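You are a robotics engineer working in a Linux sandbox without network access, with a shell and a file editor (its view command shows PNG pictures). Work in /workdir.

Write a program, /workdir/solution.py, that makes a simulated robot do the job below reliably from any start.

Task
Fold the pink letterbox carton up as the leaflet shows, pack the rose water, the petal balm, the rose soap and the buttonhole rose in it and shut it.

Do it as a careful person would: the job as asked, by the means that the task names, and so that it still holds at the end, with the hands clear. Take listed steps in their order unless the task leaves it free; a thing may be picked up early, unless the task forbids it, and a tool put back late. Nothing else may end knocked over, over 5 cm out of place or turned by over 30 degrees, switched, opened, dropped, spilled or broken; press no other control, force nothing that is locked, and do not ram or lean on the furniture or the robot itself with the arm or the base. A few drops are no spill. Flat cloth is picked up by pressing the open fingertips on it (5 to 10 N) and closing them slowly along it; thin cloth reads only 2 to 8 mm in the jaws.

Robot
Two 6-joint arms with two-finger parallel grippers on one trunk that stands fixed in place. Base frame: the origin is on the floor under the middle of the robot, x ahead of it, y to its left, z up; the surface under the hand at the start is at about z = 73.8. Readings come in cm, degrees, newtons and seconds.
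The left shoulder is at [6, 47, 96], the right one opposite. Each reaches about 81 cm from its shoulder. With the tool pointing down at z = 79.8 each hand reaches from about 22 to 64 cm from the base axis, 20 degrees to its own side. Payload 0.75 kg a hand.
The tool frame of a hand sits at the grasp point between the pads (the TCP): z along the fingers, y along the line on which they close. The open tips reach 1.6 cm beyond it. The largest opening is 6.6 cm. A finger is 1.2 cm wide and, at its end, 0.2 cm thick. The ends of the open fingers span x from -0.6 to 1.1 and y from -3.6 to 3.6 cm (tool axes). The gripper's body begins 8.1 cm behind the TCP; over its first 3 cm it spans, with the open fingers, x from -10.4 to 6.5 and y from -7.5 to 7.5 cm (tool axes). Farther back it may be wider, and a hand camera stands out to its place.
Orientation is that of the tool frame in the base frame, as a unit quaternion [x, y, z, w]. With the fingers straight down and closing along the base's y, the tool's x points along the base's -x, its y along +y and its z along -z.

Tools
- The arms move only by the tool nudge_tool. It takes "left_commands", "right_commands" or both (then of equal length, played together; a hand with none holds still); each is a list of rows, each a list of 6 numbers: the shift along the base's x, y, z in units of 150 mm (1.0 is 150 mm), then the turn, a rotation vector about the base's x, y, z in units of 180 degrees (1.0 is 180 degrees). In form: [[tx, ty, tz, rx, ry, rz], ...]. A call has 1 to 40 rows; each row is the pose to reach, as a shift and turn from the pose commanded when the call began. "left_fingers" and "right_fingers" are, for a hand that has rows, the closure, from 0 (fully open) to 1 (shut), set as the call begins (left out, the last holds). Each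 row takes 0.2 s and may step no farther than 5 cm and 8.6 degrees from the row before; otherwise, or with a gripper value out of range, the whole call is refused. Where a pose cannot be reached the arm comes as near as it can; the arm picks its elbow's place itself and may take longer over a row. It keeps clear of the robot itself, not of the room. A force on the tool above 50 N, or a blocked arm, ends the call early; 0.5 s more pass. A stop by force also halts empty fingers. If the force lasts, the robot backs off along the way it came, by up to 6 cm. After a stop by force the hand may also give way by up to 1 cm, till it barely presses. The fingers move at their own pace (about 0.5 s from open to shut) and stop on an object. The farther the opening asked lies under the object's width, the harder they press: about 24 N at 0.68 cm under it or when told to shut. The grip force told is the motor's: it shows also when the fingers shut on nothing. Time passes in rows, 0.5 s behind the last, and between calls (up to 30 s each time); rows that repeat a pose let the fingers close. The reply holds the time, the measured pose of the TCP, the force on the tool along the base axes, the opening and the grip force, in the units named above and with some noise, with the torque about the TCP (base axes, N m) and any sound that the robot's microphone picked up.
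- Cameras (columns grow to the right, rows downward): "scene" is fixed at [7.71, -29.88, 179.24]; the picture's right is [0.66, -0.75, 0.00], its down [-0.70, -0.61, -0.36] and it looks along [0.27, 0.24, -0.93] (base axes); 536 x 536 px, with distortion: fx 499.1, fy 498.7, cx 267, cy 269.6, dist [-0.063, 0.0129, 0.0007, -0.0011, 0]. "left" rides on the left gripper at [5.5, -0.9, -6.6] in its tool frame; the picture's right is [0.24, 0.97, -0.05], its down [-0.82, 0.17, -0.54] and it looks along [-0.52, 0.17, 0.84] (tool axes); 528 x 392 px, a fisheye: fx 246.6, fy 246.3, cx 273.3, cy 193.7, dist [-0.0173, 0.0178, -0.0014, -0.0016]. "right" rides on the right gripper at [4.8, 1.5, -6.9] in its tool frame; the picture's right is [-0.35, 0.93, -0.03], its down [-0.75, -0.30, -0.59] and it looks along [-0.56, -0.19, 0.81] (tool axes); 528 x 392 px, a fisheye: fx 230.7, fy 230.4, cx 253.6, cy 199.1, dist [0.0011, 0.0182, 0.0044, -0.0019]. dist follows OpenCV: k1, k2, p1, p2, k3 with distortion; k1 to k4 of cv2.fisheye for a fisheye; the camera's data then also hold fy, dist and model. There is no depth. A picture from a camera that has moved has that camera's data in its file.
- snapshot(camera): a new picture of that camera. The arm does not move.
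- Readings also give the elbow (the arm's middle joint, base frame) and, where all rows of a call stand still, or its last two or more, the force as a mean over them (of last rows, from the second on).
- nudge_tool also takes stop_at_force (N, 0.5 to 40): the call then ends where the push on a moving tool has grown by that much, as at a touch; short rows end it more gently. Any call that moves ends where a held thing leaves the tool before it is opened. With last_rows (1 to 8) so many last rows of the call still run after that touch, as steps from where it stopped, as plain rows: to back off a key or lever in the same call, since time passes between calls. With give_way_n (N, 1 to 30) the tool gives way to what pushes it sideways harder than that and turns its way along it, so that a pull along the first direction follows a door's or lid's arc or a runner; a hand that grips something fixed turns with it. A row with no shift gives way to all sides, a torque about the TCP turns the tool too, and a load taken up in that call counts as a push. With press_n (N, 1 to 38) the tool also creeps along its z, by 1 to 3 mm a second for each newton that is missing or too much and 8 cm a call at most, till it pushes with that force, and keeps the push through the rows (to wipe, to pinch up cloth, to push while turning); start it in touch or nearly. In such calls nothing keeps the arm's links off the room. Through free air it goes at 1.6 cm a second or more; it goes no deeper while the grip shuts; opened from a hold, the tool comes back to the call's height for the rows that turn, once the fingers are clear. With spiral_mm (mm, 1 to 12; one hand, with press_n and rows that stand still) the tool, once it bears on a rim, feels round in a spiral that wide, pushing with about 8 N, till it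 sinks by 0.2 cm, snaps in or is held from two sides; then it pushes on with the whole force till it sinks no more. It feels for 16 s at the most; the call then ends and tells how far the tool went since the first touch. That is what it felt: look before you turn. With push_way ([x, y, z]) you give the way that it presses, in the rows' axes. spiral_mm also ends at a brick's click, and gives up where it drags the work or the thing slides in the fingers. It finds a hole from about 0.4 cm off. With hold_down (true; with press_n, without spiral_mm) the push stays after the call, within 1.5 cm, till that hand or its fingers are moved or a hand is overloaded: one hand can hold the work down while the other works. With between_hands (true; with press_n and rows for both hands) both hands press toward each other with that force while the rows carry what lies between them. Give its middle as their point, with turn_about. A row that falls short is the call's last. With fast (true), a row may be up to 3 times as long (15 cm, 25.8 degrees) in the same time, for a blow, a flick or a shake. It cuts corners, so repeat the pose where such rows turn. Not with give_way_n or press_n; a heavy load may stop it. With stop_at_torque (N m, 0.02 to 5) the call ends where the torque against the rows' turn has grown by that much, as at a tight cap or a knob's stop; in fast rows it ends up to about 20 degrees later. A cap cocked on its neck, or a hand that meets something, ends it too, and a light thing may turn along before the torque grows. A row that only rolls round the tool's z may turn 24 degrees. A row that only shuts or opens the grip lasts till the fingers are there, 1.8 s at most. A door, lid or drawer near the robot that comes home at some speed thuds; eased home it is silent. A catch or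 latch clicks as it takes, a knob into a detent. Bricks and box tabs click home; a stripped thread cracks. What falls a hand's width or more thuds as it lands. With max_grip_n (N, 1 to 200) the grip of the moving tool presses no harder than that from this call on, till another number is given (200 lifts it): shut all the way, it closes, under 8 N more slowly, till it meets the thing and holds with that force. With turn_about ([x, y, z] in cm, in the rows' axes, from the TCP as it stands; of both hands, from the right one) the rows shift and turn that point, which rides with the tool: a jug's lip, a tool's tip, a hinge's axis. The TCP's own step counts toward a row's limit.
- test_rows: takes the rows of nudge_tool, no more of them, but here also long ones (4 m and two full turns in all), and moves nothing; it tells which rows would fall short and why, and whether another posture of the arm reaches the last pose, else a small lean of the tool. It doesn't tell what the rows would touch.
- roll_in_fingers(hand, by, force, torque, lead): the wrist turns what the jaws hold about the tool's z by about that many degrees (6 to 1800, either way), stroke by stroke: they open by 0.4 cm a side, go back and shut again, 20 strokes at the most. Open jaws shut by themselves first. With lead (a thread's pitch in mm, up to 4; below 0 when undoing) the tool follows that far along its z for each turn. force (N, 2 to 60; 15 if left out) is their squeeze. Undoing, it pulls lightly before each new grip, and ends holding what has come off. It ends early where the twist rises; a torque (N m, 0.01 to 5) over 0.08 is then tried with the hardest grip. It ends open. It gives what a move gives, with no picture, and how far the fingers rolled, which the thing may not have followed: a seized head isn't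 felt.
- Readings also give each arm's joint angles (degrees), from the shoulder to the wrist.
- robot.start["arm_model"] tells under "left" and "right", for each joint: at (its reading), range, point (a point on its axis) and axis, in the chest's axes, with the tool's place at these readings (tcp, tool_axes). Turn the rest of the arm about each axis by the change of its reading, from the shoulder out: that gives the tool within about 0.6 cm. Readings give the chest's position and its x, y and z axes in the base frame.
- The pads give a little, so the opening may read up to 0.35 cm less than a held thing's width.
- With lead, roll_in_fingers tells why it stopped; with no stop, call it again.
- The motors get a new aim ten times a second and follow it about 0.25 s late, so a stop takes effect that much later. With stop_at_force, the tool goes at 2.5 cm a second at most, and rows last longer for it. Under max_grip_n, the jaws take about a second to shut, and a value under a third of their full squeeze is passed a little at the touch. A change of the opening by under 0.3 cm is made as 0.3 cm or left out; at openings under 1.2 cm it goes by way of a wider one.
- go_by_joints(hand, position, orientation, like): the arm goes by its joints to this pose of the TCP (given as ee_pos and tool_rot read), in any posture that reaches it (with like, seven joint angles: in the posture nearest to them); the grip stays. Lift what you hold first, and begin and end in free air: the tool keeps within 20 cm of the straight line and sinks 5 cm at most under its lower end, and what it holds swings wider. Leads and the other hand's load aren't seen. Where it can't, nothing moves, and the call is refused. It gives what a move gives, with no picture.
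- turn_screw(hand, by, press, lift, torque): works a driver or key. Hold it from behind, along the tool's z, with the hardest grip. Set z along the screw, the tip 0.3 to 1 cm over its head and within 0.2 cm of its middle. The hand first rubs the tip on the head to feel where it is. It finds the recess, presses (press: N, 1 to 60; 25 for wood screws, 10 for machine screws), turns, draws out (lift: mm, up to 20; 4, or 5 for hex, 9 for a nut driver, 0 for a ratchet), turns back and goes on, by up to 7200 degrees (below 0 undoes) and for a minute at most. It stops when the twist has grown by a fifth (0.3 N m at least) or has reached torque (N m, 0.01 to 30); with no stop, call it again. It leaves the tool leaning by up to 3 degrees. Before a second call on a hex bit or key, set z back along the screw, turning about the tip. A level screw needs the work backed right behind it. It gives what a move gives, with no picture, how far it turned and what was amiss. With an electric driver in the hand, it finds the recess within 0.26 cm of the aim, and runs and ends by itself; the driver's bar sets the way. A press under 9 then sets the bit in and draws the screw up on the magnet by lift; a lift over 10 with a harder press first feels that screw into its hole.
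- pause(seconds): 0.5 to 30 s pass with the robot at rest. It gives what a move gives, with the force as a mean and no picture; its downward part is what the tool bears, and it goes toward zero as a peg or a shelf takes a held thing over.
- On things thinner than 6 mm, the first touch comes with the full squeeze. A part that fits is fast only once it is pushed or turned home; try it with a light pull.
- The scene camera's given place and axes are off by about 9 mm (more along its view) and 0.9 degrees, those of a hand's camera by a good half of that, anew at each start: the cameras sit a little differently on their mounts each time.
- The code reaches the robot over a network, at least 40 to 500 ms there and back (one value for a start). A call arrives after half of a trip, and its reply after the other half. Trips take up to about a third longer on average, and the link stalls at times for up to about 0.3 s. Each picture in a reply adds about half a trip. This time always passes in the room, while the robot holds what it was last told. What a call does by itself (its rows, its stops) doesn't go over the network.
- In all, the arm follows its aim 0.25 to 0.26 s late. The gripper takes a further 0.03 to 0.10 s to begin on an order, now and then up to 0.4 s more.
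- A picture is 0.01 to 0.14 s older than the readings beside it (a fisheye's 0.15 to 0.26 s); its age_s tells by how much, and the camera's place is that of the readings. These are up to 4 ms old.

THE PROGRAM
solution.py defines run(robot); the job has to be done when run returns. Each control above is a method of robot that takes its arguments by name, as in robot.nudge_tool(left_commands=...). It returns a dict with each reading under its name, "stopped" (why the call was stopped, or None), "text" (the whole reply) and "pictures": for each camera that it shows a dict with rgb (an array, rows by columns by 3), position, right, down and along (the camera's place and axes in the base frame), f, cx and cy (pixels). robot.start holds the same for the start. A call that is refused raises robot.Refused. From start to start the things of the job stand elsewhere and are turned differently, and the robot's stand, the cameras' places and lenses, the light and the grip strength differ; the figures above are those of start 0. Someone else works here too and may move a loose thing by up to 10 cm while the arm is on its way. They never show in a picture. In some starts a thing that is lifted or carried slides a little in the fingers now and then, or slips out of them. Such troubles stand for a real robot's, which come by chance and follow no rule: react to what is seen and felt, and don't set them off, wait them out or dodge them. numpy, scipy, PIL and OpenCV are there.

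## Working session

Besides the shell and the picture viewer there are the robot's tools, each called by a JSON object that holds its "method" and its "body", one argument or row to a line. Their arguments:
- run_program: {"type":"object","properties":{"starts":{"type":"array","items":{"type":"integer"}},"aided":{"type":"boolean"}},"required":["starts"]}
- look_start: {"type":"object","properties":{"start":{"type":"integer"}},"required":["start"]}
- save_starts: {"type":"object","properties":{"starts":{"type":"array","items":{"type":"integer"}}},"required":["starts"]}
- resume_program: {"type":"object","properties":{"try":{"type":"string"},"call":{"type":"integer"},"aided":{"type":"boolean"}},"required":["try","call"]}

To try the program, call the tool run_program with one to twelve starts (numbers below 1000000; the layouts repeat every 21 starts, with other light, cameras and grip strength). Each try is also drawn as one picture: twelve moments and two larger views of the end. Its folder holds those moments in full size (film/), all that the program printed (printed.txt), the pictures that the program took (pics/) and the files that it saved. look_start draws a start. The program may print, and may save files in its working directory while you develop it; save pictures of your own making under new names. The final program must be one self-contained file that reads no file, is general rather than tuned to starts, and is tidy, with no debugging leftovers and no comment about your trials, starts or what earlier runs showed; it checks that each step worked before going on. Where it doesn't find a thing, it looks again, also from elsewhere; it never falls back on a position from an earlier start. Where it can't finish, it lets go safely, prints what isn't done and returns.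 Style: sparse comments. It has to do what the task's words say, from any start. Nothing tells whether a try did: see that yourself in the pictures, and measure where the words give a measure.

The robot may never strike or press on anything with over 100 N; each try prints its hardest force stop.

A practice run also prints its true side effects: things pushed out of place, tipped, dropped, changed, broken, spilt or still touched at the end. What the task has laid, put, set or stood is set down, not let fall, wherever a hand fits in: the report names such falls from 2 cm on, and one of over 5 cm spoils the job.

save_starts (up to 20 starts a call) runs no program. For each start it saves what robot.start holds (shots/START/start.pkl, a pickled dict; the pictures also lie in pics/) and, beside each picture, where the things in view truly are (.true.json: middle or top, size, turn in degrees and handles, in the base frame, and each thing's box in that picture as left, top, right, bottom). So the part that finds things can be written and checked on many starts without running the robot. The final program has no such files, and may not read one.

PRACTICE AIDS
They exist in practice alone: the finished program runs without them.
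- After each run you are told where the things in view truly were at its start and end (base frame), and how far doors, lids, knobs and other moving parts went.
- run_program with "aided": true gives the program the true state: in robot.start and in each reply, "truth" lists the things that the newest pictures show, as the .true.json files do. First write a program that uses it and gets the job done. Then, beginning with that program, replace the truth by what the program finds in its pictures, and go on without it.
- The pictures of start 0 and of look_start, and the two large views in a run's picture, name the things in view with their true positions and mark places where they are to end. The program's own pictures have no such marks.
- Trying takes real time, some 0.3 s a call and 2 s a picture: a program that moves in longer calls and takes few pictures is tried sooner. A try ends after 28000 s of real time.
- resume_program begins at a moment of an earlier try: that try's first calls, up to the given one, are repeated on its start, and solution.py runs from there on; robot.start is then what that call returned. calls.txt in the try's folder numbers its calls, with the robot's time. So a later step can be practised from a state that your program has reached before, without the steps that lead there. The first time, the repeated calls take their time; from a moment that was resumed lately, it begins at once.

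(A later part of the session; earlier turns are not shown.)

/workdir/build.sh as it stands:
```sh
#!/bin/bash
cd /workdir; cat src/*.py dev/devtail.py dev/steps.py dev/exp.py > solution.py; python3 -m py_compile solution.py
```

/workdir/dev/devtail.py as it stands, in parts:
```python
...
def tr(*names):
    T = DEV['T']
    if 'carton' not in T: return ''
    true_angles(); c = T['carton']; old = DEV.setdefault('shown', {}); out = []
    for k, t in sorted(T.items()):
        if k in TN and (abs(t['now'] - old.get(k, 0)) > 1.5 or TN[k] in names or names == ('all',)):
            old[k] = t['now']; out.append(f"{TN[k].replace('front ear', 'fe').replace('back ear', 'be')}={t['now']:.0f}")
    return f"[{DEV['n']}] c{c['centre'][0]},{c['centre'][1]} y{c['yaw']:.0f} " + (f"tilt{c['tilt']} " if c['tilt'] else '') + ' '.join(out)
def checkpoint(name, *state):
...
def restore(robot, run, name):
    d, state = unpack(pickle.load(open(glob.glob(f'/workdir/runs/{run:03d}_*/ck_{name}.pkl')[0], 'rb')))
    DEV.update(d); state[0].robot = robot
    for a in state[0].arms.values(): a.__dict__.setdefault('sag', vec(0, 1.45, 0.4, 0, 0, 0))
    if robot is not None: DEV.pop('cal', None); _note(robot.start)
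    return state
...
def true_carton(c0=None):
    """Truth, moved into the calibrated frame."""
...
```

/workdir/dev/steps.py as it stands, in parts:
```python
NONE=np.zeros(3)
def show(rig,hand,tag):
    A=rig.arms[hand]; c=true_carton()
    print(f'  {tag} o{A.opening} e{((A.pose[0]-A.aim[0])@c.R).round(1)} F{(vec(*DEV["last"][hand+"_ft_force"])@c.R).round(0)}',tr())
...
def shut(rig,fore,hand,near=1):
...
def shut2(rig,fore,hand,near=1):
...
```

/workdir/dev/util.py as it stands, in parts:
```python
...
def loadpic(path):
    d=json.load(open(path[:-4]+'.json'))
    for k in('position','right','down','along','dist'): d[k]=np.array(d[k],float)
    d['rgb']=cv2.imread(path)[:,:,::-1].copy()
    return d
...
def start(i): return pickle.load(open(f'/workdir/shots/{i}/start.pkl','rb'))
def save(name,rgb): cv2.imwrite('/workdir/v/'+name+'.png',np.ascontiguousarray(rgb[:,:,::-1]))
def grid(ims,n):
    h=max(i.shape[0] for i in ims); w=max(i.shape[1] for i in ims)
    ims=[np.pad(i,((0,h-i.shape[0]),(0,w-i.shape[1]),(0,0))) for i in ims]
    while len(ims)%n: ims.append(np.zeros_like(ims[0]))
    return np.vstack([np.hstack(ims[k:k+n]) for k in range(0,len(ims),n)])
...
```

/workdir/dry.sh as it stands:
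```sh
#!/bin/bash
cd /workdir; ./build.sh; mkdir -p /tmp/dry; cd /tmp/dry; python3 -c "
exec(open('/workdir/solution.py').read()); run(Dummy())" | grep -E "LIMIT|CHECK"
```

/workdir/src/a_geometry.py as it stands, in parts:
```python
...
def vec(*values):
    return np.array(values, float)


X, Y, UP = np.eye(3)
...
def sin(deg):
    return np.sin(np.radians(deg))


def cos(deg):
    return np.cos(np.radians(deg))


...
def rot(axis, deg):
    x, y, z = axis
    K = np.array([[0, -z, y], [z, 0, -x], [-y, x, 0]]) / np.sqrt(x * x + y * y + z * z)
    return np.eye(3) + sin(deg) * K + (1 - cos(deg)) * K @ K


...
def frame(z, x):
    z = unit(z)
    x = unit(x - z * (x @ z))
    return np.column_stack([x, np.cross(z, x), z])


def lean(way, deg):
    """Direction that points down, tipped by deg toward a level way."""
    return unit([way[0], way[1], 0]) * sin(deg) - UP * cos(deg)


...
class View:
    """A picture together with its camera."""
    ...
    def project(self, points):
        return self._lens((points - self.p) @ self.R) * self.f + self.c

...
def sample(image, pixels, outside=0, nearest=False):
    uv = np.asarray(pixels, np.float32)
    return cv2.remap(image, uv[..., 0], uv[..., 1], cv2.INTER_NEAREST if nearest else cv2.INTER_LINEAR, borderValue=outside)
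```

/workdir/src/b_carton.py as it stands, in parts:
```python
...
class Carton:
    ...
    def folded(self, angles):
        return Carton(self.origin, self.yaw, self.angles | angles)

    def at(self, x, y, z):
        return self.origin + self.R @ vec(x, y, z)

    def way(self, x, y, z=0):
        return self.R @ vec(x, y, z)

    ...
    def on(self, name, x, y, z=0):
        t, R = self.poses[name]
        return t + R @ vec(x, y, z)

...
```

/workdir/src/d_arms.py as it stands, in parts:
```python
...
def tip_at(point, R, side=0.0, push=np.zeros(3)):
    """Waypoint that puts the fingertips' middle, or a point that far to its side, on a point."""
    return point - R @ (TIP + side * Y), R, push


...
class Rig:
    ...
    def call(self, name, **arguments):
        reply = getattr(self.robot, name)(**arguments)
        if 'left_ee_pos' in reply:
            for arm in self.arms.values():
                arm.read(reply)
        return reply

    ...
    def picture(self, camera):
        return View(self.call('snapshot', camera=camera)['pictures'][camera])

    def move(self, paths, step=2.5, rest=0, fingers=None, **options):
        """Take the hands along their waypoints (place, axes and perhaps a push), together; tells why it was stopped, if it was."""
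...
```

{"method": "resume_program", "body": {
  "try": "062_start14",
  "call": 222,
  "aided": true
}}

```text
start 14: the program ran to its end; ended at 643 s after 23 calls; force stops 0; side effects: none; picture: runs/064_start14/film.png
truly, at the start (base frame, cm): pink letterbox carton middle [42.5, 0.4, 74.3], turned -178.0 degrees; rose water middle [43.6, 39.8, 75.5], turned 146.0 degrees; pink letterbox carton inside top [42.5, 0.3, 74.5], turned -178.0 degrees; petal balm middle [62.7, 25.8, 75.4], turned -16.0 degrees; rose soap middle [39.6, -45.1, 75.3], turned 66.0 degrees; buttonhole rose middle [39.2, -37.1, 76.2], turned 78.0 degrees; pink letterbox carton right front ear middle [29.3, 10.7, 74.3], turned to -0.0 degrees (shut 90.0, open 0.0); pink letterbox carton front wall middle [42.1, 11.2, 74.3], turned to -0.0 degrees (shut 90.0, open 0.0); pink letterbox carton wall top middle [42.0, 14.2, 74.3], turned to -0.0 degrees (shut 90.0, open 0.0); pink letterbox carton right side middle [29.7, 0.0, 74.3], turned to 0.0 degrees (shut 90.0, open 0.0); pink letterbox carton inner wall middle [41.9, 17.2, 74.3], turned to -0.0 degrees (shut 90.0, open 0.0); pink letterbox carton right back ear middle [30.1, -10.8, 74.3], turned to 0.0 degrees (shut 90.0, open 0.0); pink letterbox carton right lid wing middle [31.5, -21.4, 74.3], turned to 0.0 degrees (shut 90.0, open 0.0); pink letterbox carton back wall middle [42.9, -10.4, 74.3], turned to -0.0 degrees (shut 90.0, open 0.0); pink letterbox carton lid middle [43.2, -20.7, 74.3], turned to 0.0 degrees (shut 90.0, open 0.0); pink letterbox carton left front ear middle [54.9, 11.6, 74.3], turned to -0.0 degrees (shut 90.0, open 0.0)
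truly, at the end (base frame, cm): pink letterbox carton middle [42.6, 1.9, 74.3], turned 169.0 degrees; rose water middle [48.3, 2.4, 75.8], turned -100.0 degrees; pink letterbox carton inside top [42.6, 1.8, 74.5], turned 169.0 degrees; petal balm middle [42.7, 3.8, 75.7], turned -10.0 degrees; rose soap middle [37.8, 5.2, 75.6], turned -100.0 degrees; buttonhole rose middle [41.2, -2.3, 76.5], turned 62.0 degrees; pink letterbox carton wall top middle [44.1, 9.6, 79.7], turned to 79.9 degrees (shut 90.0, open 0.0); pink letterbox carton front wall middle [44.1, 10.0, 77.0], turned to 89.6 degrees (shut 90.0, open 0.0); pink letterbox carton inner wall middle [44.0, 9.3, 77.2], turned to 99.2 degrees (shut 90.0, open 0.0); pink letterbox carton lid middle [40.7, -8.0, 85.9], turned to 51.2 degrees (shut 90.0, open 0.0); pink letterbox carton lid flap middle [41.3, -4.5, 92.8], turned to 95.6 degrees (shut 90.0, open 0.0); pink letterbox carton left side middle [52.6, 0.0, 77.0], turned to 89.5 degrees (shut 90.0, open 0.0); pink letterbox carton right side middle [32.6, 3.9, 77.0], turned to 89.5 degrees (shut 90.0, open 0.0); pink letterbox carton left lid wing middle [50.3, -7.8, 85.9], turned to 96.9 degrees (shut 90.0, open 0.0); pink letterbox carton right lid wing middle [31.6, -4.2, 85.9], turned to 93.3 degrees (shut 90.0, open 0.0); pink letterbox carton back wall middle [40.7, -7.8, 76.4], turned to 49.7 degrees (shut 90.0, open 0.0)
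truly, parts that move: pink letterbox carton right front ear turns from 90 (shut) to 0 (open) degrees: -0 at the start, -0 to 89.6 on the way, 89.6 at the end; pink letterbox carton front wall turns from 90 (shut) to 0 (open) degrees: -0 at the start, -0 to 90 on the way, 89.6 at the end; pink letterbox carton wall top turns from 90 (shut) to 0 (open) degrees: -0 at the start, -0 to 80.4 on the way, 79.9 at the end; pink letterbox carton right side turns from 90 (shut) to 0 (open) degrees: 0 at the start, 0 to 89.5 on the way, 89.5 at the end; pink letterbox carton inner wall turns from 90 (shut) to 0 (open) degrees: -0 at the start, -0 to 100 on the way, 99.2 at the end; pink letterbox carton right back ear turns from 90 (shut) to 0 (open) degrees: 0 at the start, 0 to 90 on the way, 90 at the end; pink letterbox carton right lid wing turns from 90 (shut) to 0 (open) degrees: 0 at the start, 0 to 93.3 on the way, 93.3 at the end; pink letterbox carton back wall turns from 90 (shut) to 0 (open) degrees: -0 at the start, -0 to 90.5 on the way, 49.7 at the end
  pinch o0.84 e[ 0.1  0.  -0.2] F[-3.  1.  5.] [225] c42.6,1.9 y169 
  under o0.0 e[-0.3  0.2  0.1] F[4. 7. 5.] [226] c42.7,2.0 y169 
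  lid up o0.0 e[-0.1  0.   0.1] F[5. 6. 4.] [227] c42.8,2.1 y169 back=34 lid=46
  wall 86 o0.0 e[-0.1  0.  -0.1] F[4. 8. 4.] [228] c42.8,2.1 y169 back=82 lid=33 be+=89
  back o0.0 e[-0.1 -0.2  0.4] F[-4. -4. -7.] [229] c42.7,2.0 y169 back=34 lid=30
  stop o0.0 e[ 0.  -0.1 -0.1] F[ 7. -2.  4.] [232] c42.7,1.9 y169 be+=87
CHECKPOINT stop call 232
  48 o6.58 e[-0.2 -0.   0.2] F[5. 6. 5.] [233] c42.8,2.2 y169 back=61 lid=47
  82 o6.58 e[-0.2  0.   0.2] F[ 1.  4. -5.] [234] c42.8,2.2 y169 back=77 be+=89
  45 o6.55 e[-0.1 -0.2  0.4] F[-0.  1. -4.] [235] c42.8,2.2 y169 back=84 lid=57
  35 o6.58 e[-0.1 -0.1  0.4] F[6. 7. 4.] [236] c42.8,2.2 y169 lid=67
  27 o6.58 e[-0.1 -0.1  0.4] F[5. 7. 3.] [237] c42.8,2.2 y169 back=86 be-=90 lid=74
  20 o6.58 e[-0.1 -0.2  0.4] F[6. 9. 3.] [238] c42.8,2.2 y169 back=89 lid=79
  13 o6.55 e[-0.  -0.2  0.3] F[ 6. 12.  3.] [239] c42.8,2.2 y169 back=90 lid=86
  pressed o6.6 e[ 0.1 -0.  -0.2] F[5. 9. 7.] [240] c42.6,2.0 y169 lid=92
CHECKPOINT pressed call 242
  off o6.55 e[-0.1  0.   0.4] F[-6. -6. -2.] [243] c42.6,1.9 y169 back=50 lid=51
  end o6.55 e[-0.1  0.   0.4] F[-7. -6. -2.] [245] c42.6,1.9 y169
```

```bash
cd /workdir
cat > dev/exp.py <<'EOF'
def run(robot):
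    rig,c=restore(robot,64,'pressed'); fore,hand,near='left','right',1
    c=true_carton(); A=rig.arms[hand]; H=rig.arms[fore]; S=lambda tag:show(rig,hand,tag)
    w=c.way(0,-1); RR=lambda b:frame(lean(w,b),c.way(near,0)); f=np.sign(RR(0)[:,1]@w)
    T=lambda y,z,b=48,F=NONE:tip_at(c.at(0,y,z),RR(b),0,F)
    B=lambda a,b,F=0,o=6.6,D=0:tip_at(c.folded({'back':a}).on('back',0,8.15+4,-.3),RR(b),-f*o/2,F*w-D*UP)
    print(tr('all'))
    rig.move({fore:[T(-10,4,-50),T(-10,7,-50),T(-5.8,7,-45),T(-5.8,5.3,-45)]},step=1); show(rig,fore,'on')
    for F in (8,16,28):
        rig.move({fore:T(-5.8,5.3,-45,-F*UP)},rest=5); show(rig,fore,F)
    rig.move({fore:T(-5.8,5.3,-45,-15*UP)})
    rig.move({hand:B(90,12,10,6.6,4)},rest=5); S('back pushed')
    rig.call('pause',seconds=30)
    rig.move({hand:[B(90,20),B(70,30),tip_at(c.at(0,18,16),RR(30))]},step=.5); S('off'); print(tr('all'))
    rig.picture(hand)
    checkpoint('front',rig,c)
    for z in (5.3,5.8,6.3,7,8):
        rig.move({fore:T(-5.8,z,-45)},step=.3,rest=3); show(rig,fore,z)
EOF
./dry.sh
```

```text
CHECKPOINT front call 250
```

{"method": "resume_program", "body": {
  "try": "064_start14",
  "call": 242,
  "aided": true
}}

```text
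start 14: the program ran to its end; ended at 694 s after 14 calls; force stops 0; side effects: giftbox lid is still touched; picture: runs/065_start14/film.png
truly, at the start (base frame, cm): pink letterbox carton middle [42.5, 0.4, 74.3], turned -178.0 degrees; rose water middle [43.6, 39.8, 75.5], turned 146.0 degrees; pink letterbox carton inside top [42.5, 0.3, 74.5], turned -178.0 degrees; petal balm middle [62.7, 25.8, 75.4], turned -16.0 degrees; rose soap middle [39.6, -45.1, 75.3], turned 66.0 degrees; buttonhole rose middle [39.2, -37.1, 76.2], turned 78.0 degrees; pink letterbox carton right front ear middle [29.3, 10.7, 74.3], turned to -0.0 degrees (shut 90.0, open 0.0); pink letterbox carton front wall middle [42.1, 11.2, 74.3], turned to -0.0 degrees (shut 90.0, open 0.0); pink letterbox carton wall top middle [42.0, 14.2, 74.3], turned to -0.0 degrees (shut 90.0, open 0.0); pink letterbox carton right side middle [29.7, 0.0, 74.3], turned to 0.0 degrees (shut 90.0, open 0.0); pink letterbox carton inner wall middle [41.9, 17.2, 74.3], turned to -0.0 degrees (shut 90.0, open 0.0); pink letterbox carton right back ear middle [30.1, -10.8, 74.3], turned to 0.0 degrees (shut 90.0, open 0.0); pink letterbox carton right lid wing middle [31.5, -21.4, 74.3], turned to 0.0 degrees (shut 90.0, open 0.0); pink letterbox carton back wall middle [42.9, -10.4, 74.3], turned to -0.0 degrees (shut 90.0, open 0.0); pink letterbox carton lid middle [43.2, -20.7, 74.3], turned to 0.0 degrees (shut 90.0, open 0.0); pink letterbox carton left front ear middle [54.9, 11.6, 74.3], turned to -0.0 degrees (shut 90.0, open 0.0)
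truly, at the end (base frame, cm): pink letterbox carton middle [42.6, 2.1, 74.3], turned 168.0 degrees; pink letterbox carton wall top middle [44.2, 9.8, 79.7], turned to 85.1 degrees (shut 90.0, open 0.0); pink letterbox carton inner wall middle [44.1, 9.4, 77.1], turned to 94.1 degrees (shut 90.0, open 0.0); pink letterbox carton front wall middle [44.2, 10.1, 77.0], turned to 89.5 degrees (shut 90.0, open 0.0); pink letterbox carton lid middle [42.4, 1.2, 81.0], turned to 83.0 degrees (shut 90.0, open 0.0); pink letterbox carton right lid wing middle [33.2, 3.8, 79.0], turned to 93.2 degrees (shut 90.0, open 0.0); pink letterbox carton left side middle [52.6, 0.1, 77.0], turned to 89.5 degrees (shut 90.0, open 0.0); pink letterbox carton right side middle [32.6, 4.1, 77.0], turned to 89.5 degrees (shut 90.0, open 0.0); pink letterbox carton back wall middle [40.9, -6.0, 77.0], turned to 86.8 degrees (shut 90.0, open 0.0); leaflet middle [75.5, -9.0, 87.5], turned -87.0 degrees
truly, parts that move: pink letterbox carton right front ear turns from 90 (shut) to 0 (open) degrees: -0 at the start, -0 to 89.6 on the way, 89.6 at the end; pink letterbox carton front wall turns from 90 (shut) to 0 (open) degrees: -0 at the start, -0 to 90 on the way, 89.5 at the end; pink letterbox carton wall top turns from 90 (shut) to 0 (open) degrees: -0 at the start, -0 to 85.1 on the way, 85.1 at the end; pink letterbox carton right side turns from 90 (shut) to 0 (open) degrees: 0 at the start, 0 to 89.5 on the way, 89.5 at the end; pink letterbox carton inner wall turns from 90 (shut) to 0 (open) degrees: -0 at the start, -0 to 100 on the way, 94.1 at the end; pink letterbox carton right back ear turns from 90 (shut) to 0 (open) degrees: 0 at the start, 0 to 90 on the way, 90 at the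 end; pink letterbox carton right lid wing turns from 90 (shut) to 0 (open) degrees: 0 at the start, 0 to 93.3 on the way, 93.2 at the end; pink letterbox carton back wall turns from 90 (shut) to 0 (open) degrees: -0 at the start, -0 to 90.5 on the way, 86.8 at the end
[242] c42.6,2.0 y169 back=90 front=90 inner=99 be-=90 fe-=90 wing-=97 side-=89 lid=92 flap=96 be+=90 fe+=90 wing+=93 side+=89 top=80
  on o0.0 e[-0. -0.  0.] F[ 8. -4.  2.] [243] c42.6,2.0 y169 
  8 o0.0 e[-0.1 -0.  -0.4] F[-1. -0.  5.] [244] c42.6,2.0 y169 
  16 o0.0 e[-0.1 -0.  -0.4] F[-1. -0. 15.] [245] c42.6,2.0 y169 inner=98 top=82
  28 o0.0 e[-0.1 -0.  -0.5] F[-8.  1. 25.] [246] c42.6,2.0 y169 inner=94 top=85
  back pushed o6.6 e[ 0.3 -0.3 -0.2] F[-2.  3.  2.] [248] c42.6,2.1 y169 
  off o6.55 e[-0.2  0.   0.4] F[-6. -8. -3.] [250] c42.6,2.1 y168 flap=98
[250] c42.6,2.1 y168 back=90 front=90 inner=94 be-=90 fe-=90 wing-=97 side-=90 lid=92 flap=98 be+=90 fe+=90 wing+=93 side+=90 top=85
CHECKPOINT front call 251
  5.3 o0.0 e[-0.1 -0.1 -0.4] F[ 5. -3.  2.] [252] c42.6,2.1 y168 
  5.8 o0.0 e[-0.2  0.   0.2] F[-4.  2. -5.] [253] c42.6,2.1 y168 back=88 lid=90 flap=96
  6.3 o0.0 e[-0.2  0.   0.2] F[-4.  2. -5.] [254] c42.6,2.1 y168 lid=89
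  7 o0.0 e[-0.2  0.   0.2] F[-5.  1. -5.] [255] c42.6,2.1 y168 lid=86
  8 o0.0 e[-0.2  0.   0.1] F[-2.  0. -5.] [256] c42.6,2.1 y168 lid=83
```

```bash
cd /workdir && python3 -c "
import sys; sys.path.insert(0,'dev'); from lib import *
fs=sorted(glob.glob('runs/064_start14/pics/*.png'))[-3:-1]+sorted(glob.glob('runs/065_start14/pics/*.png'))
ims=[loadpic(f)['rgb'] for f in fs]
ims[0]=cv2.resize(ims[0][190:386,130:394],None,fx=2,fy=2,interpolation=cv2.INTER_CUBIC)
v=View(start(13)['pictures']['scene'])
best=None
for i in range(21):
    for cam in ('left','right'):
        for t in json.load(open(f'shots/{i}/pics/000_{cam}.true.json'))['things']:
            if t['name']=='leaflet' and 'box' in t:
                b=t['box']; a=(b[2]-b[0])*(b[3]-b[1])
                if not best or a>best[0]: best=(a,i,cam,b)
print(best)
_,i,cam,b=best
im=start(i)['pictures'][cam]['rgb'][b[1]:b[3],b[0]:b[2]][::-1,::-1]
ims.append(cv2.resize(np.ascontiguousarray(im),(528,392),interpolation=cv2.INTER_CUBIC))
save('p',grid(ims,2))
"; ls v
```

```text
None
a.png
b.png
m0.png
m12.png
m6.png
p.png
rect.png
roses.png
s0.pngTraceback (most recent call last):
  File "<string>", line 15, in <module>
    _,i,cam,b=best
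    ^^^^^^^^^
TypeError: cannot unpack non-iterable NoneType object
```

View /workdir/v/p.png

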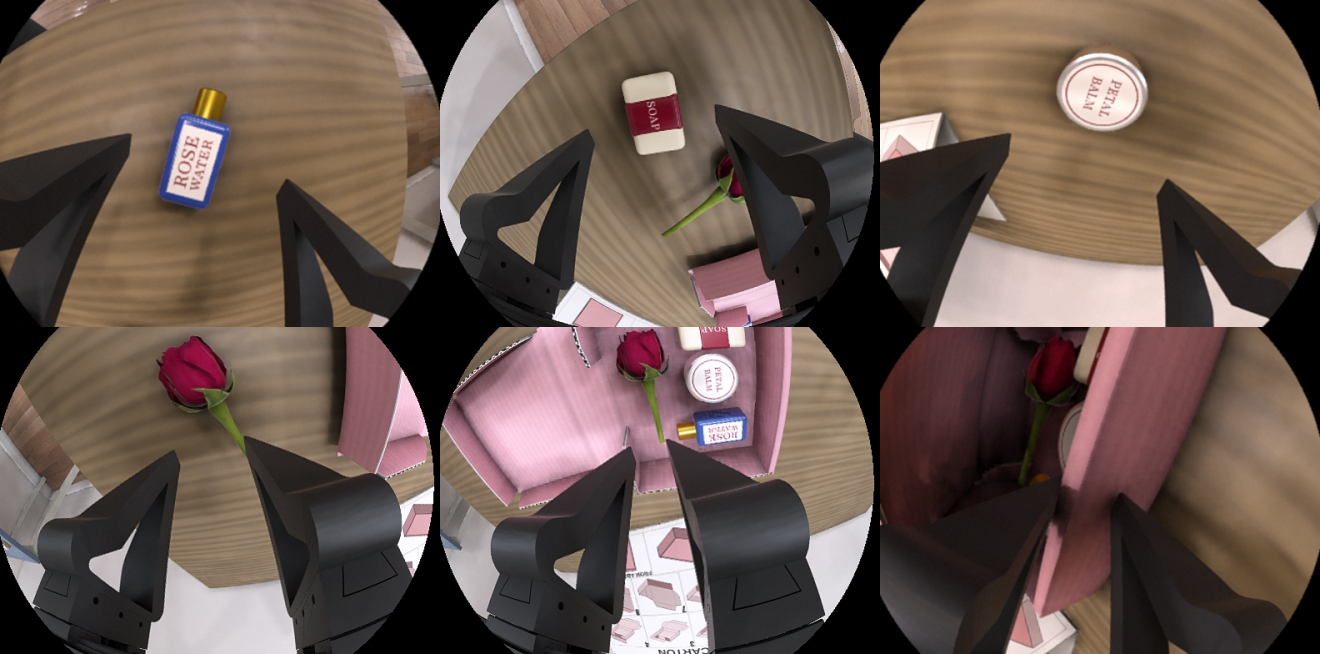

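```bash
cd /workdir && python3 -c "
import sys; sys.path.insert(0,'dev'); from lib import *
fs=sorted(glob.glob('runs/064_start14/pics/*.png'))[-3:-2]+sorted(glob.glob('runs/065_start14/pics/*.png'))
ims=[loadpic(f)['rgb'] for f in fs]
ims[0]=cv2.resize(ims[0][190:386,130:394],None,fx=2,fy=2,interpolation=cv2.INTER_CUBIC)
v=View(loadpic(sorted(glob.glob('runs/062_start14/pics/*scene.png'))[0]))
r=rot(UP,-87)@X; up=cos(50)*np.cross(UP,r)+sin(50)*UP
a,b=np.meshgrid(np.linspace(-23,23,1056),np.linspace(17,-19,760))
L=sample(v.rgb,v.project(vec(75.5,-9,87.5)+a[...,None]*r+b[...,None]*up)).astype(np.uint8)
save('p',np.vstack([grid(ims,2),L]))
"
```

```text
(no output)
```

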